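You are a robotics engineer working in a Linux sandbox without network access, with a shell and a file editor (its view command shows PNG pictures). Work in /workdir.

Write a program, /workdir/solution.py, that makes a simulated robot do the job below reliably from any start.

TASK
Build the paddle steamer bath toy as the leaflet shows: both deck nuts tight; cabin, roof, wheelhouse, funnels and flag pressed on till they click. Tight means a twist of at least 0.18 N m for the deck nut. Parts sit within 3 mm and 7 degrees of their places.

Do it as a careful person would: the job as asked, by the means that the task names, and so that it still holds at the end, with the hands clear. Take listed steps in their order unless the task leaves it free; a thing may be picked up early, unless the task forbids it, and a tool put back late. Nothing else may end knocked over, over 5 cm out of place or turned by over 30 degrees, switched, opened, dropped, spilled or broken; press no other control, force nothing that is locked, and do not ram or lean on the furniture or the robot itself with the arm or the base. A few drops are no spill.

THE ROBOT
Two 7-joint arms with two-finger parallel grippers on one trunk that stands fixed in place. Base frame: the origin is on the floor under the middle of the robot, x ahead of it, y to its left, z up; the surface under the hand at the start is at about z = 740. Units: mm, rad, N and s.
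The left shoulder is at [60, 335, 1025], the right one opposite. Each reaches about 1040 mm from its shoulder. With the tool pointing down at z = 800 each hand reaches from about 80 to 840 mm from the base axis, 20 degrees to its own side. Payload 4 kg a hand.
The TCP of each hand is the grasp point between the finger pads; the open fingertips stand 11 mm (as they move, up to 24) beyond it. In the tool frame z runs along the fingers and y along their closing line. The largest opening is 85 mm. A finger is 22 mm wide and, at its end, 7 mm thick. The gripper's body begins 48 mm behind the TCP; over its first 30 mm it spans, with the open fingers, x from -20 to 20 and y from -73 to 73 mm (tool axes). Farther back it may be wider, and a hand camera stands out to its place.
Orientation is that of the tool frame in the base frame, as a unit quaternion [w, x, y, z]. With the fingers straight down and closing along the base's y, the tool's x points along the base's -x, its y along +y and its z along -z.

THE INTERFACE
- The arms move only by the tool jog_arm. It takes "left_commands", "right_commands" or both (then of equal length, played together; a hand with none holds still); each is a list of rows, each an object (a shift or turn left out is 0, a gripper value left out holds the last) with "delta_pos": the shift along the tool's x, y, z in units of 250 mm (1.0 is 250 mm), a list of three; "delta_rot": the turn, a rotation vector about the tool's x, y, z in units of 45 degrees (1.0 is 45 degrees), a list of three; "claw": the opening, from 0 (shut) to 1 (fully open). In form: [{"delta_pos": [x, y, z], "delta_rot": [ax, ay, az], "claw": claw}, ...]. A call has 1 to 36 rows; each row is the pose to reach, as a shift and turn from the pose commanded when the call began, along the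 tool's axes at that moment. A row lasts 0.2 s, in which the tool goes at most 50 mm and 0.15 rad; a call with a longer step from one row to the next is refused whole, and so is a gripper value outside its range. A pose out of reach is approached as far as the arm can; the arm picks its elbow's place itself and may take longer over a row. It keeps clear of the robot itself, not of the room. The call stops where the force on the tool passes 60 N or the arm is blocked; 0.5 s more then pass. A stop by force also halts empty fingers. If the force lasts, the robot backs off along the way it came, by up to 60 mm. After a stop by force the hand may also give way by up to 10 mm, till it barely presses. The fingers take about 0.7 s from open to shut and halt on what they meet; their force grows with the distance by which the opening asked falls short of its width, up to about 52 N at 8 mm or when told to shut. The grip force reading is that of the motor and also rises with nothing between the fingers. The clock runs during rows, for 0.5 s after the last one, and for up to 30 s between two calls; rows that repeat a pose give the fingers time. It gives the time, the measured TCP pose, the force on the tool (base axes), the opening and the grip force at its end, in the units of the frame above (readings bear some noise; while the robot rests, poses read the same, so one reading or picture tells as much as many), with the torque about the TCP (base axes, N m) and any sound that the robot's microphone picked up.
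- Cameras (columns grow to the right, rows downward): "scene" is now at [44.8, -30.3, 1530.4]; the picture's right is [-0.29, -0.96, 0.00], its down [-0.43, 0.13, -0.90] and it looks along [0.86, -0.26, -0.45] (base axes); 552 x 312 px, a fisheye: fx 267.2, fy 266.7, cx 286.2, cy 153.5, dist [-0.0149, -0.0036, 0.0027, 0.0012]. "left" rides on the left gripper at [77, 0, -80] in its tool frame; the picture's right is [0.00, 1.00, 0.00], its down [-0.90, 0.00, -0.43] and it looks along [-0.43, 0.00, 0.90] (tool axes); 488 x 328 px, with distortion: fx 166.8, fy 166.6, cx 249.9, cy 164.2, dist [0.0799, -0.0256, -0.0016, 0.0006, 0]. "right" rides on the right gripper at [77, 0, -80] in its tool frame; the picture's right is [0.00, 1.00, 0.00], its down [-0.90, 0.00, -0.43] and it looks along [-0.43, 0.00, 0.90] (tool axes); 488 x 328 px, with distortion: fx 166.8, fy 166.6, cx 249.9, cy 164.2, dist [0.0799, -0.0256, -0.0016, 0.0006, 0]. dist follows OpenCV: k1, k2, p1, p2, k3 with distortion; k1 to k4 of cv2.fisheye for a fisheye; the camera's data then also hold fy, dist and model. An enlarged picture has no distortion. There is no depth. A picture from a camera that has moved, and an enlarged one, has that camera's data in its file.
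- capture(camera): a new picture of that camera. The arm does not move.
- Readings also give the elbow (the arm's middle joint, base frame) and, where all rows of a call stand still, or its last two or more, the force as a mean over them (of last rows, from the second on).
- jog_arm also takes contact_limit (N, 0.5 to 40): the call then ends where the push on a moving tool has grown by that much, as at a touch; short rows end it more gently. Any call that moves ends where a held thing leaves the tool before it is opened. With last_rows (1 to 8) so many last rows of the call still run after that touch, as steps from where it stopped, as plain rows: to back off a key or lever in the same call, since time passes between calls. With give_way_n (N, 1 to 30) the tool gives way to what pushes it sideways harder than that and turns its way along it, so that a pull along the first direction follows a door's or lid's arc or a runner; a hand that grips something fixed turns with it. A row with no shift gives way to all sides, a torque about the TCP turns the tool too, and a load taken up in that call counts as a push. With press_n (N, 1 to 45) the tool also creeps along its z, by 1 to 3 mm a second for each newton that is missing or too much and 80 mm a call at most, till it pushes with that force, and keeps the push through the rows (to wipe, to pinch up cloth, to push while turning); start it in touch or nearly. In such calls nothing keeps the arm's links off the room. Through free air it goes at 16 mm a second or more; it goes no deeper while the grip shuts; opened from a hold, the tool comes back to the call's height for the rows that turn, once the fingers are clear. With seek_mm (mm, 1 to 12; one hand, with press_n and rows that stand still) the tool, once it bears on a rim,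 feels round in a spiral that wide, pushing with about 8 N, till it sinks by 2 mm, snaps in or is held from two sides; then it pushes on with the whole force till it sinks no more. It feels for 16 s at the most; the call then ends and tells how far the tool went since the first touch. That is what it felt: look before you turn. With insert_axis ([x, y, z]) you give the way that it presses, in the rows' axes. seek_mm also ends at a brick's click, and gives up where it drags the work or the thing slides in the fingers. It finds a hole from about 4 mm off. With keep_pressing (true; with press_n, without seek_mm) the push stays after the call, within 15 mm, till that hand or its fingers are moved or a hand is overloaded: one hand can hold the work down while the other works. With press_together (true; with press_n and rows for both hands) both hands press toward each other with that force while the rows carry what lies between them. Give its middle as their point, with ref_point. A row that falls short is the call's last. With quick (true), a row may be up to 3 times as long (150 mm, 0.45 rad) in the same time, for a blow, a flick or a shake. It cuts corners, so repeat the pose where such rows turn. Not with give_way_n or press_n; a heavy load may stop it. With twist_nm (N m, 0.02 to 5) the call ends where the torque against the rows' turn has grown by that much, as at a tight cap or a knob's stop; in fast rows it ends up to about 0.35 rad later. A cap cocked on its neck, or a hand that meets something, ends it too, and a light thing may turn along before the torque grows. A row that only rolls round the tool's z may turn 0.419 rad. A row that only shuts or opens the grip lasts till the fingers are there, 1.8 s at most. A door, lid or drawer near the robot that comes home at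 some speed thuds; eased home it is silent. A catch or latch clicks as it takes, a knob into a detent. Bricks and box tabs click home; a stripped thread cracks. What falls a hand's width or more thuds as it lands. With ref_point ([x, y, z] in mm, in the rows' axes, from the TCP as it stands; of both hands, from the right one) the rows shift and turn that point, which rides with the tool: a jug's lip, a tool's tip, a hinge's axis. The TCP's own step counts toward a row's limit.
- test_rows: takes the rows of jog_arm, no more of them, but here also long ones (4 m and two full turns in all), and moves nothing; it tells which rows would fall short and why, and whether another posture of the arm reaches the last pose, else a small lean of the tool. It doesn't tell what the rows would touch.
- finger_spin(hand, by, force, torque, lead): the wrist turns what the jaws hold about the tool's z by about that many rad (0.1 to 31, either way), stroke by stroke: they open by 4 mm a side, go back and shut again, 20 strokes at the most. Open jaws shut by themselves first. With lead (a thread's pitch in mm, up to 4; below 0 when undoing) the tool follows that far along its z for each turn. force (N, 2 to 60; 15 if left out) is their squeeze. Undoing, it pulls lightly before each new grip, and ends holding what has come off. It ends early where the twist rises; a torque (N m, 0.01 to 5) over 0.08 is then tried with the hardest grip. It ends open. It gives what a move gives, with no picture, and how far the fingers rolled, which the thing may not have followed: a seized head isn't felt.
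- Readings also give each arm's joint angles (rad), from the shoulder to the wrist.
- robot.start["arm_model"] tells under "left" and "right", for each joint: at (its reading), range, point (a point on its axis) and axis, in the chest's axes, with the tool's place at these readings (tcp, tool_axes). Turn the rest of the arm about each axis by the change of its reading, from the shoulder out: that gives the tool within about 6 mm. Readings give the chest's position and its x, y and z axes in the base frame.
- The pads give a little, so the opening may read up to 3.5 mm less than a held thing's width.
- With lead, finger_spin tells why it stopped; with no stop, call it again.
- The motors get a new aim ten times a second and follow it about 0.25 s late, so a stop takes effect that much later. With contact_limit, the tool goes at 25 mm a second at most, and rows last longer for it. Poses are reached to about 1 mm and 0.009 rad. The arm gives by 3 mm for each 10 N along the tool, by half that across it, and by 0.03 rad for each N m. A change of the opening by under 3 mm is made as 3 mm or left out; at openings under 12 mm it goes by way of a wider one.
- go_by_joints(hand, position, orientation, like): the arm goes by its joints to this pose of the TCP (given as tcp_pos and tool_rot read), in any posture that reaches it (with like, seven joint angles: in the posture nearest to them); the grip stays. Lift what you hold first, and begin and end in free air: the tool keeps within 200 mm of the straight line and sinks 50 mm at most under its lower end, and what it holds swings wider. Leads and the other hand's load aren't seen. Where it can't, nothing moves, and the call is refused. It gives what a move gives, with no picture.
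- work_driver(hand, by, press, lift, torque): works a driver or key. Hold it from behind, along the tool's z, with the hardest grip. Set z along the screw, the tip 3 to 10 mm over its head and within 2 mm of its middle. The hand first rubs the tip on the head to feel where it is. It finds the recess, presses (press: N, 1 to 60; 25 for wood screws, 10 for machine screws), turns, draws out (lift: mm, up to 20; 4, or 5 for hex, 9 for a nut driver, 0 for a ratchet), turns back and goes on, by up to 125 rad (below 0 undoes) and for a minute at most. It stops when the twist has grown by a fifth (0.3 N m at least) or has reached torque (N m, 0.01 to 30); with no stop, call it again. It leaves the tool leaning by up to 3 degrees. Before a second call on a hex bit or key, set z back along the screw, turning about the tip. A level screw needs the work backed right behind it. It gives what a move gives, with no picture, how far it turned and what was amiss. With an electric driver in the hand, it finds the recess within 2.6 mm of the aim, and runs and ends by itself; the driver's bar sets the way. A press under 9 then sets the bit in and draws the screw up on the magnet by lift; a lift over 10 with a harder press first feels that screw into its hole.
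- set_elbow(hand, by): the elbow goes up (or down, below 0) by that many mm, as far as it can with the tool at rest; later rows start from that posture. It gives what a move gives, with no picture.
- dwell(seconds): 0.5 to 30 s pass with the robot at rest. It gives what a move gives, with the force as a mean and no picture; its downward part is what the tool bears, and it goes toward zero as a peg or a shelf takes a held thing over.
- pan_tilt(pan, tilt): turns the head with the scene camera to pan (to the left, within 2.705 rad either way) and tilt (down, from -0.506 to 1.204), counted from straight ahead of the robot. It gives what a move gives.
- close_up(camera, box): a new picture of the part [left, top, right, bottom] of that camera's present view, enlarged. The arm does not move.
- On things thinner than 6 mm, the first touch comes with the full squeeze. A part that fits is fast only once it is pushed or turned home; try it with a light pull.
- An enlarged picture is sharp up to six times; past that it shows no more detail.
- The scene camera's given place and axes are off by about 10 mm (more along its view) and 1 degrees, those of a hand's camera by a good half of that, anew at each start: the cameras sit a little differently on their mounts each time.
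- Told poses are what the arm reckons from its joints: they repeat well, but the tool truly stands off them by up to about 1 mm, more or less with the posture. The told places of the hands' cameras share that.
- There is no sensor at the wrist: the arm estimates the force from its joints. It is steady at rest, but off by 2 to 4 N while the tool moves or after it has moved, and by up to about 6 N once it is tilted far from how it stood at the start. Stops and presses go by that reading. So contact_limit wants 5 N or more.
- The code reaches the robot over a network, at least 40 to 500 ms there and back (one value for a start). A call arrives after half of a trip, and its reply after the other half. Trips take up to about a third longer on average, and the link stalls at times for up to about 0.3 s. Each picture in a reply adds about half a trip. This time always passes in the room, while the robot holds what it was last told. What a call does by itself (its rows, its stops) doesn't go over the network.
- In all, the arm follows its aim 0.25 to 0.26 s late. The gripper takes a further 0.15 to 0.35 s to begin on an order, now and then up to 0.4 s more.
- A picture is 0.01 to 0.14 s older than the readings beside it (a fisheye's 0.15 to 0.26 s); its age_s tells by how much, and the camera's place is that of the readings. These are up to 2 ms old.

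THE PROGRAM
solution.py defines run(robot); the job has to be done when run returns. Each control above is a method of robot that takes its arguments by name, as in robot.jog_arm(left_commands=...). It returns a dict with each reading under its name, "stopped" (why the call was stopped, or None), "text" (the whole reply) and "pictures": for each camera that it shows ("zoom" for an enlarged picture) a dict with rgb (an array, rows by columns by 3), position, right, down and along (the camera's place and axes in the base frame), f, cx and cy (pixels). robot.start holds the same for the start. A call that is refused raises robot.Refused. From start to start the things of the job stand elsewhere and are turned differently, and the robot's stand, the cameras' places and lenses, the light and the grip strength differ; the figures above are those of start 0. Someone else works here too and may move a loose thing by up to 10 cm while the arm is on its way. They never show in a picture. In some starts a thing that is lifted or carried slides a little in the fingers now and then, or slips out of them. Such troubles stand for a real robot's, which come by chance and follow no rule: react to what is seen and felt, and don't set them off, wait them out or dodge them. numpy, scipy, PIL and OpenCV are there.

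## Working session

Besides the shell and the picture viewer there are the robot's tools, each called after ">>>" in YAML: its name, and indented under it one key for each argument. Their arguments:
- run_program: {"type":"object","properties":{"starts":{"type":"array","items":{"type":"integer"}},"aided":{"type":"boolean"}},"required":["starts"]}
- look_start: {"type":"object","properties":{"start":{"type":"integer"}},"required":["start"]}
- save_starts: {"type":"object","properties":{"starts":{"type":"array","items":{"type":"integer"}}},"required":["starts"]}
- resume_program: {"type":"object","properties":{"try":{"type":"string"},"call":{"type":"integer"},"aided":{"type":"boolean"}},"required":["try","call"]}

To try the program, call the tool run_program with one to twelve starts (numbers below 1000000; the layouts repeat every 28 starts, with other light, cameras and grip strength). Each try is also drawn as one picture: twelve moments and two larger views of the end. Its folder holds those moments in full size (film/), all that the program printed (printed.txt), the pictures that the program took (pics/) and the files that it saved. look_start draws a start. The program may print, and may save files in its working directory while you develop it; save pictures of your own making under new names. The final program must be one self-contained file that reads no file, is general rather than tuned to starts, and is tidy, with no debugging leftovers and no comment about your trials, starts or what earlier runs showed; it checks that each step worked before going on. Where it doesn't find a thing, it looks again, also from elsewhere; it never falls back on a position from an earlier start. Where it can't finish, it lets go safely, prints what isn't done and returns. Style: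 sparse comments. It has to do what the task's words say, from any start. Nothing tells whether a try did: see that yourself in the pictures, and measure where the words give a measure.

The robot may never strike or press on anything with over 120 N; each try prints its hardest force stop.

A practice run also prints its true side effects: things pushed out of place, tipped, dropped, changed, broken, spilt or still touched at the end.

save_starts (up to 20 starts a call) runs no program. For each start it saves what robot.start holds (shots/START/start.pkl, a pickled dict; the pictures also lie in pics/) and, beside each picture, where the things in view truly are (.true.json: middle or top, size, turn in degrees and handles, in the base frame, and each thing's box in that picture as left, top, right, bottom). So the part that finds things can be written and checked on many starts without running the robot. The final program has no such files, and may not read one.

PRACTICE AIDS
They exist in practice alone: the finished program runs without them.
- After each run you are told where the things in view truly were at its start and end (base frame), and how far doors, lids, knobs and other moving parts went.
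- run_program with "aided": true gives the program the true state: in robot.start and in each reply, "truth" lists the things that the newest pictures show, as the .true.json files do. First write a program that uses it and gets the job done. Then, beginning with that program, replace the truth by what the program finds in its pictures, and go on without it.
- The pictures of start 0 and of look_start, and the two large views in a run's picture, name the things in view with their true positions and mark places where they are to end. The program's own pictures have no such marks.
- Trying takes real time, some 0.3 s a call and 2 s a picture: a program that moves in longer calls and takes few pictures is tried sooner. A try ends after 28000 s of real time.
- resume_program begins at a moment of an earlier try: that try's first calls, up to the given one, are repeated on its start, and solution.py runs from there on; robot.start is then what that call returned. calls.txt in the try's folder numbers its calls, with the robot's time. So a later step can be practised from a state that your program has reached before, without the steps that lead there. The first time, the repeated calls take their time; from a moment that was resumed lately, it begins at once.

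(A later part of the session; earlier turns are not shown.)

```bash
cd /workdir && cat src/f_work.py
```

```text
# ---------------------------------------------------------------- looking and carrying

FAINT_FIT, FAIR_FIT, SURE_FIT = 0.2, 0.4, 0.55
TABLE_TINT = (0.995, 1.045, 0.96)
TRIES = 8


def fit_held(kind, pose, view, origin):
    """Fits a part in the fingers. It may have slid the way gravity pulls now, or pulled at the lift."""
    def attempt(axes, slide, slack):
        # A round socket may have rolled between the pads.
        roll = 8 * np.abs(pose[:3, 2] @ axes[:3, :3]) * (kind in (FLAG, RUDDER))
        fit = Fit(kind.model, shift(*-slide * axes[:3, 2]) @ pose, [view], slack + np.r_[0, 0, 0, roll], 3,
                  pivot=np.c_[axes[:, :3], view.tool @ [0, 0, 15, 1]])
        drift = apply(fit.pose - pose, kind.model.centre) @ axes[:3, :3]
        return fit.score - 0.1 * (1 + norm(drift[:2]) if slide else norm(drift)), fit

    attempts = [attempt(view.tool, 0, (1, 1, 0.5, 0.3, 0.5, 0.3) if origin.grasp.final else (2, 2, 2, 4, 2, 4))]
    attempts += [attempt(axes, slide, (0.3, 0.3, 4, 0.3, 0.3, 0.3)) for axes in (np.eye(4), pose @ inv(origin.target)) for slide in (-3, 4, 8)]
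    return max(attempts, key=lambda pair: pair[0])[1]


def fit_fallen(bench, part, views, region):
    """The best fit to several views for a part at any height, lying flat or leaning, or None."""
    kind, others = part.kind, bench.things(part)
    pieces = bench.things(part, bench.boat) + [(built.model, bench.boat.pose @ place) for built, place in bench.built]
    fits = []
    for view, floor in itertools.product(views, bench.top + np.arange(2, 100, 11)):
        lookalikes = [(model, pose) for model, pose in pieces
                      if model.solids[0][0] == kind.paint and apply(pose, model.corners)[:, 2].max() > floor + 3]
        found = search(view, kind, region, lambda _: floor, lookalikes)
        if found:
            fits.append(Fit(kind.model, found.pose, views, (10, 10, 10, 15, 15, 15), 8, others))
    nudges = [turn(degrees) for turn in (rx, ry, rz) for degrees in (15, -15)]
    fits = [fit.improved(nudges) for fit in sorted(fits, key=lambda fit: fit.merit)[-5:]]
    fits = [fit for fit in fits if all(model.clearance(pose, apply(fit.pose, kind.model.cloud), 0) > -9 for model, pose in others)]
    return max(fits, key=lambda fit: fit.merit, default=None)


class Worker:
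    def __init__(self, robot):
        self.link = Link(robot)
        self.arms = left, right = Arm(self.link, "left"), Arm(self.link, "right")
        left.other, right.other = right, left
        self.head = Camera(self.link, "scene")
        self.glances = itertools.cycle([(0.0, 0.83), (0.1, 0.8), (-0.1, 0.86)])
        self.bench = Bench()

    def get_ready(self):
        """Calibrates the three cameras on the hull and finds everything on the table."""
        bench = self.bench = Bench()
        pan, tilt = next(self.glances)
        self.link("pan_tilt", pan=pan, tilt=tilt)
        for arm in self.arms:
            arm.swing_to(arm.parking)
        picture = self.panorama()
        self.head.balance(self.head.view(picture), grid(range(540, 860, 10), range(-560, 561, 10), [bench.top]), TABLE_TINT)
        if not self.spot(self.head.view(picture), bench.leaflet, FAINT_FIT):
            raise Setback("the leaflet is not in sight")
        if not self.spot(self.head.view(picture), bench.boat, FAINT_FIT):
            raise Setback("the hull is not in sight")
        seen = bench.boat.pose
        for arm in self.arms[::-1]:
            self.calibrate(arm)
        picture = self.panorama()
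        self.calibrate_head(self.head.view(picture), seen)
        self.find_table(self.head.view(picture))
        self.take_stock(self.head.view(picture))
        self.find([part for part in bench.loose if part.pose is None])

    def panorama(self):
        for arm in self.arms:
            self.park(arm)
        lens = self.head.lens
        return stitch([self.head.picture(np.array([lens["cx"] + aside, lens["cy"]]), np.array([60, 60])) for aside in (0, -108, 108)], 1150)

    @staticmethod
    def vantage(arm, point, spin=0):
        facing = shift(*point) @ rz(heading(point - arm.shoulder))
        return arm.within_reach(facing @ shift(-95 + abs(spin) / 2, 0, 130) @ ry(-18) @ rz(spin * arm.side) @ rx(180))

    def calibrate(self, arm):
        """Finds how the hand's camera sits on its mount by viewing the hull from three sides."""
        bench, boat = self.bench, self.bench.boat
        sights = []
        for spin in (80, 0, -80):
            self.travel(arm, self.vantage(arm, boat.centre, spin))
            if not sights:
                table = grid(boat.centre[0] + np.arange(-150, 150, 8), boat.centre[1] + np.arange(-150, 150, 8), [bench.top])
                arm.camera.balance(arm.look(table), table[HULL.model.distance(apply(inv(boat.pose), table)) > 50], TABLE_TINT)
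            view = arm.look(boat.corners, 20 if sights else 45)
            if not self.spot(view, boat, FAINT_FIT, boat.centre, 150):
                raise Setback("the hull is not where it was")
            ray = unit(boat.centre - view.pose[:3, 3])
            fit = max((Fit(HULL.model, shift(*depth * ray) @ pose, [view], (10, 10, 25, 2, 2, 2), 14, pivot=view.pose)
                       for pose in (boat.pose, HULL.settled(boat.pose, bench.top)) for depth in (0, -14, 14)), key=lambda f: f.score)
            sights.append((view, inv(view.pose) @ fit.pose))
        arm.measure_bracket([view for view, _ in sights])
        corners = box(-140, 140, -45, 45, 0, 60)

        def misfit(v):
            hull = apply(shift(*v[6:9]) @ rz(v[9]), corners)
            errors = [apply(view.told @ twist(v) @ seen, corners) - hull for view, seen in sights]
            return np.r_[np.ravel(errors) / 2, v[:6] / [8, 8, 15, 0.02, 0.02, 0.02], v[8] - bench.top]

        v = least_squares(misfit, np.r_[np.zeros(6), boat.pose[:3, 3], heading(boat.pose[:3, 0])], x_scale="jac").x
        note("mount", arm.name, arm.bracket[:3, 3], twist(v), shift(*v[6:9]) @ rz(v[9]), "rms", 2 * np.std(misfit(v)[:-7]), arm.camera.gains)  # DEV
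        if np.std(misfit(v)[:-7]) > 0.6:
            raise Setback("the views of the hull don't agree")
        arm.camera.mount, boat.pose = twist(v), shift(*v[6:9]) @ rz(v[9])

    def calibrate_head(self, view, seen):
        """Corrects the head's camera so that it sees the hull where the hands do."""
        bench, boat = self.bench, self.bench.boat
        fit = search(view, HULL, bench.area, lambda _: bench.top, bench.things(boat), [seen])
        if not fit or not alike(fit.pose, seen, 6, 2):
            raise Setback("the hull has moved")
        turn = np.cross(*unit(view.local(np.array([boat.centre, apply(seen, HULL.model.centre)]))))
        guess = view.pose @ twist(np.r_[0, 0, 0, turn]) @ inv(view.pose) @ boat.pose
        fit = Fit(HULL.model, guess, [view], (10, 10, 25, 1, 1, 1.5), 10, pivot=view.pose)
        self.head.mount = inv(view.told) @ boat.pose @ inv(fit.pose) @ view.pose
        note("head", self.head.mount, self.head.gains, fit.score)  # DEV

    def find_table(self, view):
        """Finds the wooden edging at the front and the sides."""
        bench = self.bench
        for side, across, along in ((0, range(620, 420, -2), range(-400, 401, 40)),
                                    (2, range(-400, -780, -2), range(540, 1200, 20)), (3, range(400, 780, 2), range(540, 1200, 20))):
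            strip = grid(across, along, [bench.top])[:, [1, 0, 2] if side else [0, 1, 2]]
            colours = sample(view.rgb, view.project(strip).reshape(len(across), -1, 2))
            wood = np.median(colours @ [1, -1, 0] / (colours.max(2) + 20), 1) > 0.06
            if wood.any():
                bench.area[side] = across[np.argmax(wood)]

    def take_stock(self, view):
        bench = self.bench
        for part in [bench.leaflet, *bench.trays]:
            self.spot(view, part, FAINT_FIT)
        for part in bench.loose:
            if part.kind is MAST and bench.trays[0].pose is not None:
                part.pose = bench.trays[0].pose @ shift(*MAST_HOLDER, TRAY_FLOOR)
            if not self.spot(view, part, SURE_FIT):
                part.pose = None

    def spot(self, view, part, least, place=None, radius=None):
        """Looks for a part in a view, all over the table or within radius of a place."""
        bench = self.bench
        region = square(place, radius) if radius else bench.area
        fit = search(view, part.kind, region, bench.floor if part in bench.loose else lambda _: bench.top, bench.things(part),
                     [] if part.pose is None else [part.pose])
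        note("spot", part.kind.name, *([fit.score, fit.share, fit.pose] if fit else []))  # DEV
        if not fit or fit.score * ramp(fit.share, 0, 0.5) < least:
            return False
        if part is bench.boat and part.pose is not None:
            bench.move_boat(fit.pose)
        part.pose = fit.pose if part.pose is None else part.kind.nearest(fit.pose, part.pose)
        return True

    def search_around(self, arm, part, place, radius):
        """An enlarged view of the part if it lies within radius of the place. Otherwise it counts as lost."""
        if self.spot(arm.look(place[None], radius + part.kind.model.radius), part, FAIR_FIT, place, radius):
            view = arm.look(part.corners, 30)
            if self.spot(view, part, FAIR_FIT, part.centre, 30):
                return view
        part.pose = None
        return None

    def search_on_top(self, part, place, radius):
        """Looks from two sides for a part that may have fallen onto something."""
        arm, place = self.nearest_arm(place), np.r_[place[:2], self.bench.top + 45]
        views = []
        for spin in (50, -50):
            self.travel(arm, self.clear_above(arm, self.vantage(arm, place, spin)))
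            views.append(arm.look(place[None], radius + part.kind.model.radius))
        fit = fit_fallen(self.bench, part, views, square(place, radius))
        _fallen(self.bench, part, views, square(place, radius), fit)  # DEV
        if fit and fit.merit > FAIR_FIT:
            part.pose = fit.pose

    def nearest_arm(self, place):
        return min(self.arms, key=lambda arm: norm(place - arm.shoulder))

    def find(self, parts):
        """Looks for lost parts with the hands' cameras: where they fell, where the head's suggests, and all over the table."""
        bench = self.bench
        for part in parts:
            for place, radius in ((part.lost_at, 70), (bench.boat.centre, 150)):
                if part.pose is None and part.lost_at is not None:
                    self.search_on_top(part, place, radius)
        parts = [part for part in parts if part.pose is None]
        if not parts:
            return
        view = self.head.view(self.panorama())
        fits = [(part, search(view, part.kind, bench.area, bench.floor, bench.things(part))) for part in parts]
        stations = [([part], apply(fit.pose, part.kind.model.centre), 50) for part, fit in fits if fit]
        stations += [(parts, np.array([bench.area[0] + x, bench.area[2:].mean() + y, bench.top + 20]), 150)
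                     for y in (-440, -220, 0, 220, 440) for x in (110, 340)]
        for wanted, place, radius in stations:
            arm = self.nearest_arm(place)
            for part in wanted:
                if part.pose is None:
                    self.travel(arm, self.clear_above(arm, self.vantage(arm, place)))
                    self.search_around(arm, part, place, radius)

    def inspect(self, arm, part):
        """Measures a part and what lies around it from close by."""
        bench = self.bench
        view = arm.look(part.corners, 45)
        for other in [*bench.trays, *bench.loose]:
            if other is not part and other.pose is not None and view.shows(apply(other.pose, other.kind.model.points)).mean() > 0.08:
                fit = Fit(other.kind.model, other.pose, [view], (3, 3, 0.3, 0.1, 0.1, 2), 5, bench.things(other))
                if fit.score > 0.5 and (fit.share > 0.4 or other in bench.trays):
                    other.pose = fit.pose
        if not self.spot(view, part, FAIR_FIT, part.centre, 40):
            view = self.search_around(arm, part, part.centre, 130)
            if not view:
                raise Setback(f"the {part.kind.name} is not where it was")
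        self.refine(part, [view])
        return view

    def refine(self, part, views):
        """Fits a part both as lying flat and as leaning on something, and keeps what fits clearly better."""
        model, others = part.kind.model, self.bench.things(part)
        flat = Fit(model, part.kind.settled(part.pose, self.bench.floor(part.centre)), views, (4, 4, 0.8, 0.2, 0.2, 5), 3, others)
        leaning = Fit(model, part.pose, views, (4, 4, 2, 8, 8, 5), 3, others)
        part.pose = (leaning if leaning.merit > flat.merit + 0.1 else flat).pose
        note("refine", part.kind.name, flat.score, flat.pose, leaning.score, leaning.pose)  # DEV

    def sight_boat(self, arm):
        bench, boat = self.bench, self.bench.boat
        if arm.part:
            arm.part.pose = arm.tool @ arm.hold
        for least in (SURE_FIT, 0.33):
            view = arm.look(boat.corners)
            fit = Fit(boat.kind.model, boat.kind.settled(boat.pose, bench.top), [view], (4, 4, 0.5, 0.2, 0.2, 2), 5, bench.things(boat))
            fit = fit.improved([shift(*offset) for offset in ring(7, 0, sides=6)] + [rz(4), rz(-4)], 0.6)
            note("sight", fit.score, fit.share, fit.change, fit.pose)  # DEV
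            if fit.score > least:
                bench.move_boat(fit.pose)
                return view
            self.spot(arm.look(boat.corners, 110), boat, FAINT_FIT, boat.centre, 140)
        raise Setback("the boat is not where it was")

    def in_the_clear(self, arm, tools):
        cloud = self.bench.cloud(arm.part)
        cloud = cloud[cloud[:, 2] > self.bench.top + 28]
        if arm.part:
            bodies = [(arm.shape, np.eye(4)), (arm.part.kind.model, arm.hold)]
        else:
            bodies = [(gripper(opening), np.eye(4)) for opening in (WIDE_OPEN, 40, 10)]
        return all(apply(tool @ at, model.corners)[:, 2].min() > self.bench.top + 45 and model.clearance(tool @ at, cloud, 15) >= 15
                   for tool in tools for model, at in bodies)

    def clear_above(self, arm, tool):
        tools = (arm.within_reach(shift(z=z) @ tool) for z in range(0, 200, 20))
        return next((tool for tool in tools if self.in_the_clear(arm, [tool])), arm.drawn_back(tool))

    def route(self, arm, goal):
        """Stops that lead over everything on the table."""
        for height in min(arm.tool[2, 3], goal[2, 3]) + np.arange(0, 260, 20):
            stops = [arm.within_reach(shift(z=max(0, height - end[2, 3])) @ end) for end in (arm.tool, goal)]
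            if self.in_the_clear(arm, arm.path(*stops, pace=25)):
                break
        return [*stops, goal]

    def widest(self, tool, opening):
        """How far the fingers are free to open there, from that opening on."""
        cloud = self.bench.cloud()
        for wider in range(10, WIDE_OPEN + 1, 15):
            if wider > opening and gripper(wider).clearance(tool, cloud, 10) < 10:
                break
            opening = max(opening, wider)
        return opening

    def travel(self, arm, goal, least_opening=0):
        if goal is not arm.parking and not arm.other.steadying:
            self.park(arm.other)
        opening = arm.opening if arm.part else self.widest(goal, least_opening)
        if alike(goal, arm.tool, 15, 12) and opening > arm.opening - 3:
            return arm.glide(goal)
        stops = self.route(arm, goal)
        if not arm.can_follow(arm.path(arm.tool, *stops)):
            arm.glide(*self.route(arm, arm.drawn_back(arm.tool)))
            arm.swing_to(arm.drawn_back(goal))
            stops = self.route(arm, goal)
        if abs(opening - arm.opening) > 3 and not arm.part:
            arm.glide(*stops[:-1])
            arm.grip(opening)
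            stops = [goal]
        arm.glide(*stops, pace=22 if arm.part else 45)
        if not alike(goal, arm.tool, 8, 4):
            arm.glide(goal)
        if not alike(goal, arm.tool, 8, 4):
            raise Setback(f"the {arm.name} arm fell short")

    def park(self, arm):
        if not alike(arm.tool, arm.parking, 30, 30):
            self.travel(arm, arm.parking)

    def close_in(self, part, plan, measure):
        """Brings the fingers to a part, measuring and planning afresh until the plan holds."""
        view = goal = move = planned_for = None
        for looks in range(8):
            last = move
            if looks < 2 or not alike(part.pose, planned_for, 1.5, 4):
                move, planned_for = plan(), part.pose
            if not move:
                raise Setback(f"there is no clear way to the {part.kind.name}")
            if view and (move.cost > last.cost + 1 or not alike(part.pose @ move.grasp.tool, goal, np.inf, 30)):
                part.failed_grasps.append(goal)
            arm, goal = move.arm, part.pose @ move.grasp.tool
            note("plan", part.kind.name, arm.name, move.final, move.cost, move.grasp.width, move.opening, move.release, arm._chart(goal), arm._chart(move.target @ move.grasp.tool))  # DEV
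            if view and alike(shift(z=HOVER) @ goal, arm.tool, 15, 12):
                break
            part.failed_grasps.append(goal)
            self.travel(arm, shift(z=HOVER) @ goal, move.opening)
            part.failed_grasps.pop()
            view = measure(arm)
        else:
            raise Setback(f"no plan for the {part.kind.name} holds")
        arm.grip(move.opening if move.grasp.width else 0)
        arm.glide(arm.tool @ inv(view.tool) @ shift(z=35) @ goal)
        on_floor = apply(goal, gripper(move.grasp.width).corners)[:, 2].min() < self.bench.floor(part.centre) + 2.8
        if arm.feel([0, 0, -35 - 5 * on_floor], 7) < 31.5:
            part.failed_grasps.append(goal)
            raise Setback(f"the fingers met something above the {part.kind.name}")
        return move, view

    def take(self, part, move, tool):
        arm = move.arm
        arm.grip(0)
        note("off", inv(tool) @ part.pose @ move.grasp.tool)  # DEV
        if abs(arm.opening - move.grasp.width) > 4 or arm.opening < 2:
            part.failed_grasps.append(tool)
            raise Setback(f"the fingers missed the {part.kind.name}")
        slip = untwist(inv(tool) @ part.pose @ move.grasp.tool)
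        arm.part, arm.hold = part, twist(slip * [1, 0, 1, 0, 1, 0]) @ inv(move.grasp.tool)
        arm.way_back = move._replace(target=part.pose, release=move.opening)

    def pick(self, part, choose):
        """Lifts a part off the table with the move that choose gets from a planner."""
        if part.pose is None:
            self.find([part])
        if part.pose is None:
            raise Setback(f"the {part.kind.name} is nowhere to be seen")
        planner = functools.partial(Planner, self.bench, self.arms, part)
        measure = self.sight_boat if part is self.bench.boat else lambda arm: self.inspect(arm, part)
        move, view = self.close_in(part, lambda: choose(planner()) or choose(planner(may_brush=True)), measure)
        close = move.arm.look(part.corners)
        self.refine(part, [view, close])
        self.take(part, move, close.tool)
        move.arm.rise(HOVER)
        return move

    def weigh_up(self, arm, below=0):
        """Measures how the part sits in the fingers. The view also shows that many mm below it."""
        part = arm.part
        if arm.opening < 2:
            raise Setback(f"the {part.kind.name} has slipped out")
        part.pose = arm.tool @ arm.hold
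        view = arm.look(np.vstack([part.corners, part.corners - [0, 0, below]]))
        fit = fit_held(part.kind, view.tool @ arm.hold, view, arm.way_back)
        _keep(fit)  # DEV
        note("hold", fit.score, fit.share, inv(view.tool @ shift(z=15)) @ fit.pose @ inv(arm.hold) @ shift(z=15))  # DEV
        arm.hold, part.pose = inv(view.tool) @ fit.pose, fit.pose
        return view

    def let_go(self, arm, opening):
        arm.ease_off()
        if arm.part:
            arm.part.pose = arm.tool @ arm.hold
        arm.grip(opening)
        arm.part, arm.hold, arm.steadying = None, None, False
        arm.rise(HOVER)
        arm.grip(self.widest(arm.tool, opening))

    def put_down(self, move):
        arm = move.arm
        self.travel(arm, shift(z=HOVER) @ move.target @ move.grasp.tool)
        self.weigh_up(arm)
        arm.glide(shift(z=25) @ move.target @ inv(arm.hold), pace=20)
        if arm.feel([0, 0, -28], 6) < 18:
            arm.press(10, seek_mm=3)
        self.let_go(arm, move.release)

    def put_back(self, arm):
        """Returns the held part to where it was taken, feeling its way down from high above."""
        move = arm.way_back
        over = shift(z=HOVER) @ move.target @ move.grasp.tool
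        arm.part.failed_grasps.append(over)
        arm.rise(HOVER)
        self.travel(arm, arm.within_reach(shift(z=90) @ over))
        for force in (8, 12):
            arm.feel((over - arm.tool)[:3, 3], force)
            if alike(arm.tool, over, 10, 5):
                return self.put_down(move)
        return self.let_go(arm, move.release)

    def recover(self):
        """Frees both hands."""
        for arm in sorted(self.arms, key=lambda a: a.steadying):
            part = arm.part
            if part and part.seat is None and arm.grip(0) > 2:
                self.put_back(arm)
            elif part is self.bench.boat:
                arm.part, part.pose = None, HULL.settled(arm.tool @ arm.hold, self.bench.top)
            elif part and part.seat is None:
                arm.part, part.pose = None, arm.tool @ arm.hold
                part.lose()
            if arm.opening < WIDE_OPEN - 3 or arm.read("wrist_force")[2] > 7:
                self.let_go(arm, min(arm.opening + 6, WIDE_OPEN))

    def persist(self, action):
        for tries_left in range(TRIES)[::-1]:
            try:
                self.recover()
                return action()
            except Setback as setback:
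                if not tries_left:
                    raise
                print(f"Trying again: {setback}")
```

```bash
cd /workdir && cat src/g_build.py src/z_dev.py; cat t4.py
```

```text
# ---------------------------------------------------------------- building

NUT_TWIST, NUT_PITCH = 0.27, 1.25
CATCHES = sum(step.fastening == "click" for step in STEPS)


class Builder(Worker):
    def berth_hull(self):
        """Moves the hull to where both arms can work on it, clearing that place first."""
        bench = self.bench
        berths = bench.berths(*self.arms)
        for part in bench.in_the_way(berths[0][0]):
            move = self.pick(part, lambda planner: planner.off(berths[0][0]))
            self.put_down(move)
            self.inspect(move.arm, part)
        berths = [berth for berth in berths if not bench.in_the_way(berth[0])]
        move = self.pick(bench.boat, lambda planner: planner.towards(berths))
        self.put_down(move)
        self.sight_boat(move.arm)
        if not alike(bench.boat.pose, move.target, 10, 5):
            raise Setback("the hull is off its berth")
        bench.berth = bench.boat.pose

    def slide_back(self):
        """Slides the boat back to its berth without lifting it."""
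        bench, boat = self.bench, self.bench.boat
        move, _ = self.close_in(boat, lambda: Planner(bench, self.arms, boat, 45).straight_to(bench.berth), self.sight_boat)
        arm = move.arm
        if abs(arm.grip(0) - move.grasp.width) < 4:
            goal = bench.berth @ inv(boat.pose) @ arm.tool
            arm.jog(arm.path(arm.tool, shift(z=(arm.tool - goal)[2, 3]) @ goal, pace=8))
            bench.move_boat(bench.berth)
        self.let_go(arm, move.release)
        self.sight_boat(arm)

    def find_seat(self, arm, part, step, view):
        """Measures the boat, then the part that takes the new one, and returns the new one's place."""
        bench = self.bench
        boat = apply(bench.boat.pose, bench.boat.kind.model.points)
        views = [view, arm.look(boat[norm((boat - (bench.boat.pose @ step.place)[:3, 3])[:, :2], axis=1) < 75])]
        fit = Fit(bench.boat.kind.model, bench.boat.pose, views, (0.5, 0.5, 0.15, 0.05, 0.05, 0.2), 2, bench.things(bench.boat))
        note("boat", fit.score, fit.share, fit.change)  # DEV
        bench.move_boat(fit.pose)
        others = bench.things(bench.boat) + [(kind.model, fit.pose @ place) for kind, place in bench.built if kind is not step.host]
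        host = fit.pose @ bench.place_of(step.host)
        tilt, reach = (1.5, 3) if step.host is MAST else (0.05, 1.5)
        fit = Fit(step.host.model, host, views, (0.3, 0.3, 0.1, tilt, tilt, 0.3), reach, others, host)
        note("host", fit.score, fit.share, fit.change)  # DEV
        return part.kind.matched(fit.pose @ inv(bench.place_of(step.host)) @ step.place, part.pose)

    def line_up(self, arm, step, aim):
        """Brings the held part just over its place, aim mm aside. Returns the place and the height above it."""
        part = arm.part
        for enough in (0.28, 0.28, 0.28, 0.35, 0.45, 0.6, 0.9, 1.5):
            seat = self.find_seat(arm, part, step, self.weigh_up(arm, 12))
            askew = heading((inv(seat) @ part.pose)[:3, 0])
            goal = shift(*aim[:2], step.entry + 3) @ seat @ rz(askew if step.askew and abs(askew) > 7 else 0)
            error = apply(goal, part.kind.model.corners) - part.corners
            miss = norm(error[:, :2], axis=1).mean()
            note("error", error.mean(0), miss)  # DEV
            if miss < enough and abs(error[:, 2].mean()) < 2:
                return seat, step.entry + 3 - error[:, 2].mean()
            tool = goal @ inv(part.pose) @ arm.tool
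            if not alike(tool, arm.tool, 200, 25):
                break
            arm.glide(shift(z=max(12, arm.tool[2, 3] - tool[2, 3])) @ tool, tool, pace=8)
        raise Setback(f"the {part.kind.name} doesn't line up")

    def insert(self, move, step):
        """Lowers the held part into its place, feeling for it if it lands on an edge, and lets go."""
        arm, part = move.arm, move.arm.part
        spare = step.entry - 3 if step.fastening == "screw" else min(0.6 * step.entry, 5)
        for aim in [np.zeros(3), *ring(0.8, 0, sides=3)]:
            seat, height = self.line_up(arm, step, aim)
            bottom = arm.tool[2, 3] - height + (8 if move.target[2, 3] > seat[2, 3] + 4 else 0)
            self.link.clicked = False
            arm.feel([0, 0, bottom - 2 - arm.tool[2, 3]], 8)
            note("LEFT", step.kind.name, arm.tool[2, 3] - bottom)  # DEV
            if arm.tool[2, 3] > bottom + spare:
                arm.feel([0, 0, bottom - 8 - arm.tool[2, 3]], 12)
            if arm.tool[2, 3] > bottom + spare:
                arm.look(part.corners, 15)  # DEV
                arm.press(12, seek_mm=5 if aim.any() else 3)
                note("SOUGHT", step.kind.name, arm.tool[2, 3] - bottom)  # DEV
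            if arm.tool[2, 3] < bottom + spare:
                if step.fastening == "click" and lean(arm.tool) > 145 and alike(arm.tool @ arm.hold, seat, 15, 3.5):
                    arm.press(20)
                    note("PRESSED", step.kind.name, arm.tool[2, 3] - bottom)  # DEV
                part.seat, part.fast = seat, step.fastening == "click" and self.link.clicked
                return self.let_go(arm, move.release)
            arm.rise(step.entry)
            self.sight_boat(arm)
        raise Setback(f"the {part.kind.name} doesn't go in")

    def bring(self, part, step):
        bench = self.bench
        seat = bench.boat.pose @ step.place
        targets = [(seat, 0)] + [(seat @ askew, 2 + turn_between(askew, np.eye(4)) / 180) for askew in step.askew]
        for _ in range(4):
            move = self.pick(part, lambda planner: planner.towards(targets))
            if move.final:
                break
            self.put_down(move)
            self.inspect(move.arm, part)
        else:
            raise Setback(f"no grasp brings the {part.kind.name} to its place")
        arm = move.arm
        # From straight above, the deck would hide the hull.
        aside = shift(*bench.boat.pose[:3, :2] @ [-90, -105] * (part.kind is DECK))
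        self.travel(arm, aside @ shift(z=min(step.entry + 30, 58)) @ move.target @ inv(arm.hold))
        self.sight_boat(arm)
        arm.glide(shift(*(bench.boat.pose @ step.place - aside @ seat)[:2, 3]) @ arm.tool, pace=20)
        self.insert(move, step)
        return arm

    def gauge(self, arm, part, step):
        """Measures a part that sits on the boat, and its place."""
        self.sight_boat(arm)
        view = arm.look(part.corners, 15)
        part.seat = self.find_seat(arm, part, step, view)
        guess = shift(*(part.seat - part.pose)[:2, 3]) @ part.pose
        fit = Fit(part.kind.model, guess, [view], (0.5, 0.5, 3, 1, 1, 8), 4, self.bench.things(part), shift(*guess[:3, 3]))
        fit = fit.improved([shift(z=z) for z in (-8, -4, 4)] + [rz(a) for a in (-30, -15, 15, 30) if step.askew], 0.7)
        note("RESULT", step.kind.name, fit.score, fit.share, inv(part.seat) @ part.kind.matched(fit.pose, part.seat))  # DEV
        if fit.score < 0.25 and not part.fast:
            part.lose()
            raise Setback(f"the {part.kind.name} is not on the boat")
        part.pose = part.kind.matched(fit.pose, part.seat)
        return view

    def right(self, part, step):
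        """Takes a part on the boat from above, and turns and lowers it into its place."""
        def plan():
            askew = heading((inv(part.pose) @ part.seat)[:3, 0])
            part_way = [(part.pose @ rz(askew / n), 3 * n) for n in (2, 3) if step.askew and abs(askew) > 30]
            return Planner(self.bench, self.arms, part, 45).best(part.pose, [(part.seat, 0), *part_way])

        move, view = self.close_in(part, plan, lambda arm: self.gauge(arm, part, step))
        arm, height = move.arm, (part.pose - part.seat)[2, 3]
        self.take(part, move, arm.look(part.corners).tool)
        if not step.askew or height > step.entry - 2:
            part.seat = None
            arm.rise(step.entry + 10)
            self.insert(move, step)
            return arm
        pivot = part.pose[:3, 3]
        turn = arm.spin_to(about(pivot, rz(heading(move.target[:3, 0]) - heading(part.pose[:3, 0]))) @ arm.tool)
        self.link.clicked = False
        arm.jog([about(pivot, rz(a)) @ arm.tool for a in np.r_[np.linspace(0, turn, 3 + int(abs(turn) / 5)), turn]])
        arm.feel([0, 0, -height - 3], 8)
        part.fast |= self.link.clicked
        self.let_go(arm, move.release)
        return arm

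    def touch(self, arms, point, keep_off=()):
        """Sets the shut fingertips of one of the arms on a point, given in the boat's frame."""
        bench, spot = self.bench, Part(SPOT)

        def plan():
            spot.pose = shift(*apply(bench.boat.pose, point)) @ shift(z=8)
            return Planner(bench, arms, spot, keep_off=keep_off).straight_to(spot.pose)

        arm = self.close_in(spot, plan, self.sight_boat)[0].arm
        arm.feel([0, 0, -14], 6)
        return arm

    def press_on(self, kind, place):
        """Presses ever harder on top of a part, placed in the boat's frame, until there is a click."""
        self.link.clicked = False
        arm = self.touch(self.arms, apply(place, [0, 0, kind.model.corners[:, 2].max()]))
        for force in (20, 32, 45):
            if not self.link.clicked:
                arm.press(force)
        if not self.link.clicked:
            arm.deepen(9)
        self.let_go(arm, 0)
        return arm

    def press_home(self, part, step):
        arm = self.press_on(step.kind, inv(self.bench.boat.pose) @ part.pose)
        part.fast = self.link.clicked
        return arm

    def screw_down(self, part, step):
        """One hand holds the far end of the boat down while the other turns the nut."""
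        bench = self.bench
        far_end = [MAST_X, 0, 62] if step.place[0, 3] > 0 else [STUDS[1], 0, 62]
        helper = self.arms[0 if apply(bench.boat.pose, far_end)[1] > part.centre[1] else 1]
        sweep = lathe([(radius, z) for radius in (60, 100, 140) for z in range(80, 400, 15)]) + part.centre
        self.touch([helper], far_end, [sweep]).press(15, keep_pressing=True)
        helper.steadying, arm = True, helper.other
        self.close_in(part, lambda: Planner(bench, [arm], part, 4).straight_to(part.pose), lambda _: self.centre_nut(arm, part, step))
        lowest = (arm.tool + part.seat - part.pose)[2, 3] + 4
        for _ in range(24):
            # Opened wider or held lower, the fingers would sweep against the mast's socket.
            arm.jog([shift(z=max(0, lowest - arm.tool[2, 3])) @ arm.tool] * 4, 34)
            arm.wind_back()
            reply = self.link("finger_spin", hand=arm.name, by=3, force=20, torque=NUT_TWIST, lead=NUT_PITCH)
            if "stopped" in reply["text"]:
                break
        part.fast = "rose to the torque" in reply["text"]
        if part.fast:
            part.pose = part.seat
        self.let_go(arm, arm.opening)
        self.let_go(helper, 0)
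        return arm

    def centre_nut(self, arm, part, step):
        view = self.gauge(arm, part, step)
        part.pose = shift(*part.seat[:2, 3], part.pose[2, 3])
        return view

    def next_action(self, part, step, leeway):
        """What the part still needs, if anything."""
        if part.seat is None:
            return self.bring
        offset = inv(part.seat) @ part.pose
        aligned = abs(heading(offset[:3, 0])) < 3 + leeway
        straight = aligned and norm(offset[:2, 3]) < 2 + leeway and lean(offset) < 5.5 + leeway
        if step.fastening == "click" and part.fast:
            return self.right if step.askew and not aligned else None
        if offset[2, 3] < 2 + leeway and (part.fast if step.fastening else straight):
            return None
        if offset[2, 3] > step.entry - 1 or not step.fastening or step.askew and not aligned:
            return self.right
        return self.screw_down if step.fastening == "screw" else self.press_home

    def install(self, step):
        part = min((p for p in self.bench.loose if p.kind is step.kind),
                   key=lambda p: (p.seat is None, p.lost_at is None, p.pose is None))
        for leeway in np.linspace(0, 2.4, 7):
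            if not alike(self.bench.boat.pose, self.bench.berth, 18, 8):
                self.slide_back()
            action = self.next_action(part, step, leeway)
            if not action:
                return self.bench.attach(part, step.place)
            note("ACTION", action.__name__, part.kind.name, self.link.state["time"])  # DEV
            self.gauge(action(part, step), part, step)
        raise Setback(f"the {part.kind.name} doesn't settle in its place")

    def check_catches(self):
        """Presses the top parts once more if a catch was heard to let go."""
        for kind, place in self.bench.built:
            if self.link.catches < CATCHES and kind in (WHEELHOUSE, FUNNEL, FLAG):
                self.press_on(kind, place)
        if self.link.catches < CATCHES:
            raise Setback("a catch has let go")

    def stand_back(self):
        for arm in sorted(self.arms, key=lambda a: -a.tool[2, 3]):
            self.park(arm)


def run(robot):
    builder = Builder(robot)
    jobs = [("setting up", builder.get_ready), ("hull", builder.berth_hull)]
    jobs += [(step.kind.name, functools.partial(builder.install, step)) for step in STEPS]
    jobs += [("last check of the catches", builder.check_catches)]
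    jobs = resumed(builder, jobs)  # DEV
    try:
        while jobs:
            checkpoint(builder, len(jobs))  # DEV
            builder.persist(jobs[0][1])
            jobs.pop(0)
        print("The steamer is built.")
    except Setback as setback:
        print(f"Stopped: {setback}. Not done: {', '.join(name for name, _ in jobs)}.")
    try:
        builder.persist(builder.stand_back)
    except Setback as setback:
        print(f"The hands are not clear: {setback}.")


import pickle as _pickle, re as _re, traceback as _tb, time as _time, sys as _sys
TRIES = 4
_LOG = dict(fits=[], n=0, t=0.0, states=[])
_out = open("log.txt", "w"); _print = print
def _log(*a, **k): _print(*a, file=_out, flush=True)
def print(*a): _print(*a); _log("!!", *a)
def _fmt(x):
    if isinstance(x, np.ndarray) and x.shape == (4, 4):
        e = Rotation.from_matrix(x[:3, :3]).as_rotvec(degrees=True) if turn_between(x, np.eye(4)) < 15 else [heading(x[:3, 0]), lean(x), heading(x[:3, 2])]
        return "<%.1f %.1f %.1f %s %.1f %.1f %.1f>" % (*x[:3, 3], "r" if turn_between(x, np.eye(4)) < 15 else "h", *e)
    if isinstance(x, (np.ndarray, list, tuple)): return "[" + " ".join(_fmt(v) for v in x) + "]"
    if isinstance(x, (float, np.floating)): return "%.2f" % x if abs(x) < 20 else "%.1f" % x
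    return str(x)
def note(*a): _log("#%d" % (len(_LOG["fits"]) - 1), *map(_fmt, a))
_call = Link.__call__
def _dev_call(self, control, **a):
    r = _call(self, control, **a); _LOG["calls"] = _LOG.get("calls", 0) + 1
    if control == "close_up":
        r["pictures"]["zoom"]["index"] = _LOG["n"]; _LOG["n"] += 1; return r
    if control == "capture": return r
    h = a.get("hand") or ("left" if "left_commands" in a else "right")
    text = " | ".join(l for l in r["text"].split("\n") if l.strip() and not _re.match(r"(time|left_|right_|chest|head pan|truth|left joints allow|right joints allow)", l))
    if control == "test_rows":
        if "fall short" in text: _log("   test", text[:400])
        return r
    text = _re.sub(r"stopped in row (\d+) \(\w+ hand\): the force on the tool changed by as much as was asked[^|]*", r"TOUCH", text)
    _log("  c%d" % _LOG["calls"], control[:3], h[0], *[f"{k[:7]}={_fmt(v)}" for k, v in a.items() if "commands" not in k and k not in ("hand", "position", "orientation", "like", "insert_axis")],
          "%.1f %.1f %.1f" % tuple(r[h + "_tcp_pos"]), "F %.0f %.0f %.0f" % tuple(r[h + "_wrist_force"]), "o", r[h + "_opening"], "%.0f" % r[h + "_gripper_force"], *(["q7", r[h + "_joint angles"][6]] if control == "finger_spin" else []), text[:520])
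    return r
Link.__call__ = _dev_call
_view = View.__init__
def _dev_view(self, picture, mount=np.eye(4), gains=1.0):
    _view(self, picture, mount, gains); self.src = (picture.get("index"), mount, gains)
View.__init__ = _dev_view
_fit = Fit.__init__
def _dev_fit(self, model, guess, views, slack, reach=6.0, others=(), pivot=None):
    _fit(self, model, guess, views, slack, reach, others, pivot); self.guess = guess
    if _sys._getframe(1).f_code.co_name not in ("search", "<listcomp>", "<genexpr>", "attempt", "fit_fallen"): _keep(self, 2)
def _keep(self, depth=1):
    model, views, slack, reach, others, pivot = self.task; guess = self.guess
    _LOG["fits"].append(dict(by=_sys._getframe(depth).f_code.co_name, call=_LOG.get("calls"), model=model.__dict__, guess=guess, slack=slack, reach=reach, pivot=pivot, pose=self.pose, score=self.score, share=self.share,
                             others=[(m.__dict__, p) for m, p in others], views=[(*v.src, [(m.__dict__, p) for m, p in v.blockers]) for v in views]))
Fit.__init__ = _dev_fit
_improved = Fit.improved
def _dev_improved(self, *a):
    f = _improved(self, *a)
    if f is not self and _sys._getframe(1).f_code.co_name not in ("improved", "<genexpr>"): _keep(f, 2)
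    return f
Fit.improved = _dev_improved
_search = search
def search(*a):
    f = _search(*a)
    if f and _sys._getframe(1).f_code.co_name != "fit_fallen": _keep(f)
    return f
def _fallen(be, part, views, region, fit):
    _LOG.setdefault("fallen", []).append(dict(kind=part.kind.name, index=be.loose.index(part), built=len(be.built) - 1, region=region, area=be.area,
        fixed=[p.pose for p in [be.leaflet, be.boat, *be.trays]], loose=[(p.kind.name, p.pose) for p in be.loose],
        views=[(*v.src, [(m.__dict__, p) for m, p in v.blockers]) for v in views]))
    if fit: _keep(fit)
    note("FALLEN", part.kind.name, *([fit.score, fit.share, fit.pose] if fit else []))
_RESUME = globals().get("_RESUME")
def _cams(b): return [b.head] + [a.camera for a in b.arms]
def checkpoint(b, left):
    left -= 1
    if left > 15: return
    be = b.bench
    st = dict(left=left, berth=be.berth, catches=b.link.catches, call=_LOG.get("calls"), area=be.area, fixed=[p.pose for p in [be.leaflet, be.boat, *be.trays]], loose=[(p.kind.name, p.pose) for p in be.loose],
              cams=[(c.mount, c.gains, {k: (v.shape if k == "rgb" else v) for k, v in c.lens.items()}) for c in _cams(b)])
    _LOG["states"].append(st); _log("CHECKPOINT", 14 - left, "call", _LOG.get("calls"), "t", b.link.state.get("time"))
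def resumed(b, jobs):
    st = _RESUME
    if not st: return jobs
    be = b.bench; be.area = np.array(st["area"]); _LOG["calls"] = st["call"]
    for step in STEPS[:max(0, 14 - st["left"])]: be.attach(next(p for p in be.loose if p.kind is step.kind), step.place)
    for p, pose in zip([be.leaflet, be.boat, *be.trays] + be.loose, st["fixed"] + [q for _, q in st["loose"]]): p.pose = None if pose is None else np.array(pose)
    for c, (m, g, lens) in zip(_cams(b), st["cams"]): c.mount, c.gains, c.lens = np.array(m), np.array(g), dict(lens, rgb=np.zeros(lens["rgb"]))
    be.berth = st.get("berth", be.boat.pose)
    b.link.catches = st.get("catches", sum(s.fastening == "click" for s in STEPS[:max(0, 14 - st["left"])]))
    return jobs[-st["left"] - 1:]
_run = run
def run(robot):
    if _RESUME: robot.start["pictures"] = dict(left=0, right=0, scene=0)
    try: _run(robot)
    except Exception: _log(_tb.format_exc()); raise
    finally:
        _pickle.dump(_LOG, open("log.pkl", "wb")); import resource; _log("cpu", round(_time.process_time()), "MB", resource.getrusage(0).ru_maxrss // 1024)
from lib import *
r = Run("030_start146"); rec = pickle.load(open(r.run + "/log.pkl", "rb"))["fallen"][-1]
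w = Builder(R0); be = w.bench; be.area = rec["area"]
for step in STEPS[:rec["built"]]: be.attach(next(p for p in be.loose if p.kind is step.kind), step.place)
for p, pose in zip([be.leaflet, be.boat, *be.trays] + be.loose, rec["fixed"] + [q for _, q in rec["loose"]]): p.pose = pose
part = be.loose[rec["index"]]
print(be.leaflet.pose[:3, 3], be.boat.pose[:3, 3], be.area)
for x in (827.6, 810, 790, 770):
    part.pose = shift(x, 155.3, 740.1) @ rz(97.1)
    pl = Planner(be, w.arms, part, may_brush=True); t = time.time()
    m = pl.towards([(be.boat.pose @ STEPS[7].place, 0)])
    print(x, m and (m.cost, m.arm.name, m.final, m.arm._chart(part.pose @ m.grasp.tool)), time.time() - t)
    picks = part.pose @ pl.tools; c = pl.effort(w.arms[0], picks, pl.widths, 740)
    if not m:
        for g in np.argsort(c)[:12]:
            print("  ", c[g].round(1), pl.widths[g], w.arms[0]._chart(picks[g]), [round(gripper(pl.widths[g] + 1).clearance(picks[g], apply(p.pose, p.kind.obstacle.cloud), 30)) for p in (be.leaflet, be.boat)])
```

```bash
cd /workdir && cat lib.py && sed -n 1,60p runs/037_start330/log.txt | cut -c1-200
```

```text
import glob,pickle,json,sys,time,os
os.environ['OPENBLAS_NUM_THREADS']='1'
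for _f in sorted(glob.glob('/workdir/src/[a-y]_*.py')): exec(compile(open(_f).read(),_f,'exec'))
np.set_printoptions(precision=2,suppress=True,linewidth=200)
def overlay(v,items,s=2,others=()):
    im=cv2.resize(np.clip(v.rgb,0,255).astype('u1'),None,fx=s,fy=s,interpolation=cv2.INTER_CUBIC)
    for m,pose in items:
        i,o=m.edges_seen(apply(inv(pose),v.pose[:3,3])); w=apply(pose,m.points[i]); w=w[v.shows(w,others)]
        for q in (v.project(w)+.5)*s-.5: cv2.circle(im,tuple(np.round(q*8).astype(int)),6,(255,0,255) if m.solids[0][0]!='red' else (0,255,255),-1,cv2.LINE_AA,3)
    return im
def mosaic(ims,cols,name='/workdir/pics/m.png'):
    h=max(i.shape[0] for i in ims);w=max(i.shape[1] for i in ims);M=np.zeros((h*((len(ims)+cols-1)//cols),w*cols,3),'u1')
    for k,i in enumerate(ims): M[k//cols*h:k//cols*h+i.shape[0],k%cols*w:k%cols*w+i.shape[1]]=i
    cv2.imwrite(name,M[...,::-1])
def truth(layout):
    seen={}
    for c in ['scene','left','right']:
        for t in json.load(open(f'/workdir/shots/{layout%28}/pics/000_{c}.true.json'))['things']:
            if 'centre' in t: seen[(t['name'],tuple(t['centre']))]=t
    return list(seen.values())
def zooms(run):
    out=[]
    for f in sorted(glob.glob(run+'/pics/*_zoom.json'),key=lambda f:int(f.split('/')[-1].split('_')[0])):
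        out.append(f)
    return out
def load(f):
    p=json.load(open(f)); p['rgb']=cv2.imread(f[:-5]+'.png')[...,::-1].copy(); return p
def note(*a): pass
def pano(run):
    if os.path.exists(run+'/survey.pkl'):
        T=pickle.load(open(run+'/survey.pkl','rb'))['tiles']; return stitch([T[1],T[0],T[2]],1150)
    return stitch([load(f) for f in zooms(run)[:3]],1150)
def mk(d):
    m=Model.__new__(Model); m.__dict__=dict(d); m.__dict__.setdefault('cores',m.points); m.__dict__.setdefault('fillets',0*m.points[:,:1]); return m
class Run:
    def __init__(s,run):
        s.run=glob.glob('/workdir/runs/*'+run)[-1] if not os.path.exists(run) else run; s.fits=pickle.load(open(s.run+'/log.pkl','rb'))['fits']; s.z=zooms(s.run)
    def view(s,src):
        v=View(pano(s.run) if src[0] is None else stitch([load(s.z[i]) for i in src[0]],1150) if isinstance(src[0],list) else load(s.z[src[0]]),src[1],src[2]); v.blockers=[(mk(m),p) for m,p in src[3]]; v.tool=v.told@inv(HAND_CAMERA); return v
    def fit(s,i):
        f=dict(s.fits[i]); f['model']=mk(f['model']); f['others']=[(mk(m),p) for m,p in f['others']]; f['views']=[s.view(x) for x in f['views']]; return f
class R0: start=dict(pictures=dict(left=0,right=0,scene=0),left_tcp_pos=[250,520,1000],right_tcp_pos=[250,-520,1000],left_tool_rot=[0,0,1,0],right_tool_rot=[0,0,1,0],left_opening=85,right_opening=85)
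def true_pose(kind,t):
    R=rz(t['yaw'])@(rx(90) if t['tilt']>45 or kind is AXLE else np.eye(4))
    return shift(*t['centre'])@R@shift(*-kind.model.centre)
def true_bench(k):
    w=Builder(R0); b=w.bench; tr=truth(k); last=lambda n:n.split()[-1]
    for t in tr:
        if 'tray' in t['name']: b.trays['grey' in t['name']].pose=shift(*t['centre'][:2],740)@rz(wrap(2*(t['yaw']+90))/2)
        if 'leaflet' in t['name']: b.leaflet.pose=shift(*t['centre'][:2],740)@rz(t['yaw']+90)@shift(-95)
        if 'hull' in t['name']: b.boat.pose=true_pose(HULL,t)
    if b.trays[0].pose is None: t=[t for t in tr if last(t['name'])=='mast'][0]; b.trays[0].pose=shift(*t['centre'][:2],740)@rz(t['yaw']+90)@shift(-40,88)
    if b.trays[1].pose is None: b.trays[1].pose=shift(682,b.trays[0].pose[1,3]+645,740)
    mid=b.trays[0].pose[1,3]+320; b.area=np.array([504,1080,mid-586,mid+586])
    if b.leaflet.pose is None: b.leaflet.pose=shift(865,mid,740)
    for t in tr:
        p=next((p for p in b.loose if p.pose is None and last(p.kind.name)==last(t['name'])),None)
        if p:
            p.pose=true_pose(p.kind,t); s=p.kind.settled(p.pose,b.floor(p.centre))
            if abs(apply(s,p.kind.model.centre)[2]-t['centre'][2])<1.6 and not(p.kind is RUDDER and t['tilt']<45): p.pose=s
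    return w
  c1 pan r pan=0.00 tilt=0.83 491.2 -233.2 1039.4 F 0 0 0 o 85.1 0 
  c2 go_ l 290.2 590.0 960.9 F 2 -2 -1 o 85.1 0 
  c3 go_ r 289.6 -589.8 959.8 F 0 -1 -2 o 85.1 0 
#1 spot leaflet 0.79 1.00 <893.5 25.8 739.5 r 1.7 1.9 1.7>
#3 spot hull 0.82 1.00 <687.0 59.2 739.8 r -0.5 -0.2 8.5>
  c8 jog r 649.4 30.8 903.0 F -1 -1 -2 o 85.1 0 
#5 spot hull 0.92 1.00 <710.0 69.5 741.1 r 0.4 0.0 8.1>
  c12 jog r 637.5 21.3 901.1 F 0 0 -2 o 85.1 0 
#6 spot hull 0.90 0.87 <706.3 65.5 739.9 r 0.2 0.4 8.2>
  c15 jog r 667.5 38.4 900.2 F 0 -0 -2 o 85.1 0 
#8 spot hull 0.92 1.00 <708.4 60.7 739.9 r 0.2 0.3 8.2>
#8 mount right [77.2 -0.24 -80.2] <1.5 -2.6 -0.4 r 0.2 0.4 -0.5> <710.4 65.0 740.0 r 0.0 0.0 8.8> rms 0.24 [1.10 1.00 0.92]
  c18 jog r 290.9 -590.6 963.5 F 0 -0 -1 o 85.1 0 
  c20 jog l 670.5 88.6 898.4 F -1 -0 -1 o 85.1 0 
#9 spot hull 0.84 0.95 <707.4 67.9 740.6 r 0.2 0.0 8.3>
  c24 jog l 627.1 104.7 900.6 F 2 0 -1 o 85.1 0 
#10 spot hull 0.94 0.84 <711.7 68.1 741.6 r -0.0 -0.0 8.3>
  c27 jog l 667.7 89.2 901.3 F 1 -1 -1 o 85.1 0 
#12 spot hull 0.86 1.00 <712.7 64.3 742.5 r -0.0 -0.1 8.2>
#12 mount left [77.1 -0.19 -79.8] <3.2 -0.2 2.1 r -0.0 0.0 -0.0> <710.3 65.3 740.0 r 0.0 0.0 8.3> rms 0.16 [0.92 1.02 1.07]
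  c30 jog l 289.9 589.5 963.3 F 2 -1 -2 o 85.1 0 
#14 head <-1.6 -14.9 18.5 r 0.1 -0.3 0.4> [1.00 1.00 1.00] 0.79
#17 spot leaflet 0.84 1.00 <917.0 29.3 739.1 r 4.5 2.4 4.4>
#18 spot green tray 0.73 1.00 <733.8 -256.1 739.8 r -0.3 1.6 -0.7>
#20 spot grey tray 0.60 1.00 <736.1 394.5 739.8 r -2.2 1.4 -2.6>
#22 spot deck 0.70 0.99 <736.1 446.5 743.7 r -0.7 1.2 -2.8>
#24 spot paddle wheel axle 0.86 1.00 <773.9 331.4 772.4 h 179.1 91.3 -2.8>
#25 spot cabin 0.62 1.00 <836.2 -205.5 743.7 h 89.9 0.6 -133.7>
#26 spot cabin roof 0.76 1.00 <754.8 -205.3 743.8 h -90.1 0.5 -74.4>
#28 spot mast 0.79 0.87 <774.5 -345.1 743.2 r -0.5 -0.5 -0.0>
#29 spot ballast block 0.92 1.00 <647.6 320.9 756.8 h 172.0 0.7 28.4>
#30 spot rudder 0.81 0.89 <611.5 -306.9 751.3 h -86.1 89.1 -176.0>
#31 spot funnel 0.92 1.00 <686.4 -175.2 744.0 r 0.2 0.7 0.7>
#32 spot funnel 0.83 1.00 <740.7 -104.1 751.6 h -176.1 89.0 -169.8>
#33 spot wheelhouse 0.76 1.00 <840.1 -317.0 743.6 h 89.3 1.1 38.8>
#34 spot flag 0.58 1.00 <712.5 -323.9 750.1 h 148.8 89.5 58.9>
#35 spot deck nut 0.94 1.00 <638.6 -84.9 740.0 r -0.2 -0.1 1.4>
#37 spot deck nut 0.93 1.00 <641.8 -219.9 744.0 r -0.1 -0.6 3.4>
#39 spot lookout basket 0.75 1.00 <660.2 -271.7 743.9 r 0.8 1.5 -2.6>
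CHECKPOINT -1 call 33 t 75.4
#39 plan hull left True 7.42 4 18 18 [720.1 22.7 785.5 0.17 -0.15 0.00 7.54] [624.5 143.6 785.5 -0.23 -0.04 -0.00 -120.7]
  c35 jog l 720.1 23.7 833.7 F 1 -1 -0 o 85.1 0 
#40 sight 0.84 0.90 [0.16 0.39 0.06 0.02 0.07 -0.05 0.15] <710.4 65.7 740.1 r 0.0 0.1 8.2>
#40 plan hull left True 7.04 4 18 18 [720.3 23.1 785.5 0.17 -0.15 0.00 7.49] [624.5 143.6 785.5 -0.23 -0.04 -0.00 -120.7]
  c37 jog l 720.2 23.3 833.7 F 0 -0 -2 o 17.9 0 
  c38 jog l 720.0 22.7 819.7 F -0 0 -1 o 17.9 0 
  c39 jog l contact=7 720.9 22.2 785.1 F -0 -1 -0 o 17.9 0 
#42 refine hull 0.82 <710.4 65.8 740.2 r 0.1 0.1 8.2> 0.82 <710.4 65.8 740.1 r 0.3 0.1 8.2>
  c41 jog l 720.7 22.0 784.6 F 0 -1 0 o 4.2 50 
#42 off <-0.4 -0.3 -0.6 r -0.1 -0.0 -0.0>
  c42 jog l 720.5 21.6 834.6 F 0 0 -3 o 4.2 50 
  c44 jog l 624.0 143.8 836.4 F 1 1 -1 o 4.2 49 
#43 hold 0.92 0.45 <0.3 -0.3 0.3 r -0.0 -0.1 0.3>
  c46 jog l 624.5 143.8 809.4 F 2 -1 0 o 4.2 49 
  c47 jog l contact=6 624.7 143.3 784.5 F 1 -1 3 o 4.2 50 
  c48 jog l 624.5 143.2 784.5 F 1 -1 -0 o 17.9 0 
  c49 jog l 624.6 144.3 831.6 F 1 -0 -2 o 17.9 0 
  c50 jog l 624.6 144.3 831.6 F 1 -0 -2 o 85.1 0 
#44 sight 0.87 0.89 [-0.17 0.97 -0.18 -0.04 -0.02 -0.01 0.08] <664.4 125.4 739.8 h -120.2 0.0 113.8>
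CHECKPOINT 0 call 51 t 128.7
```

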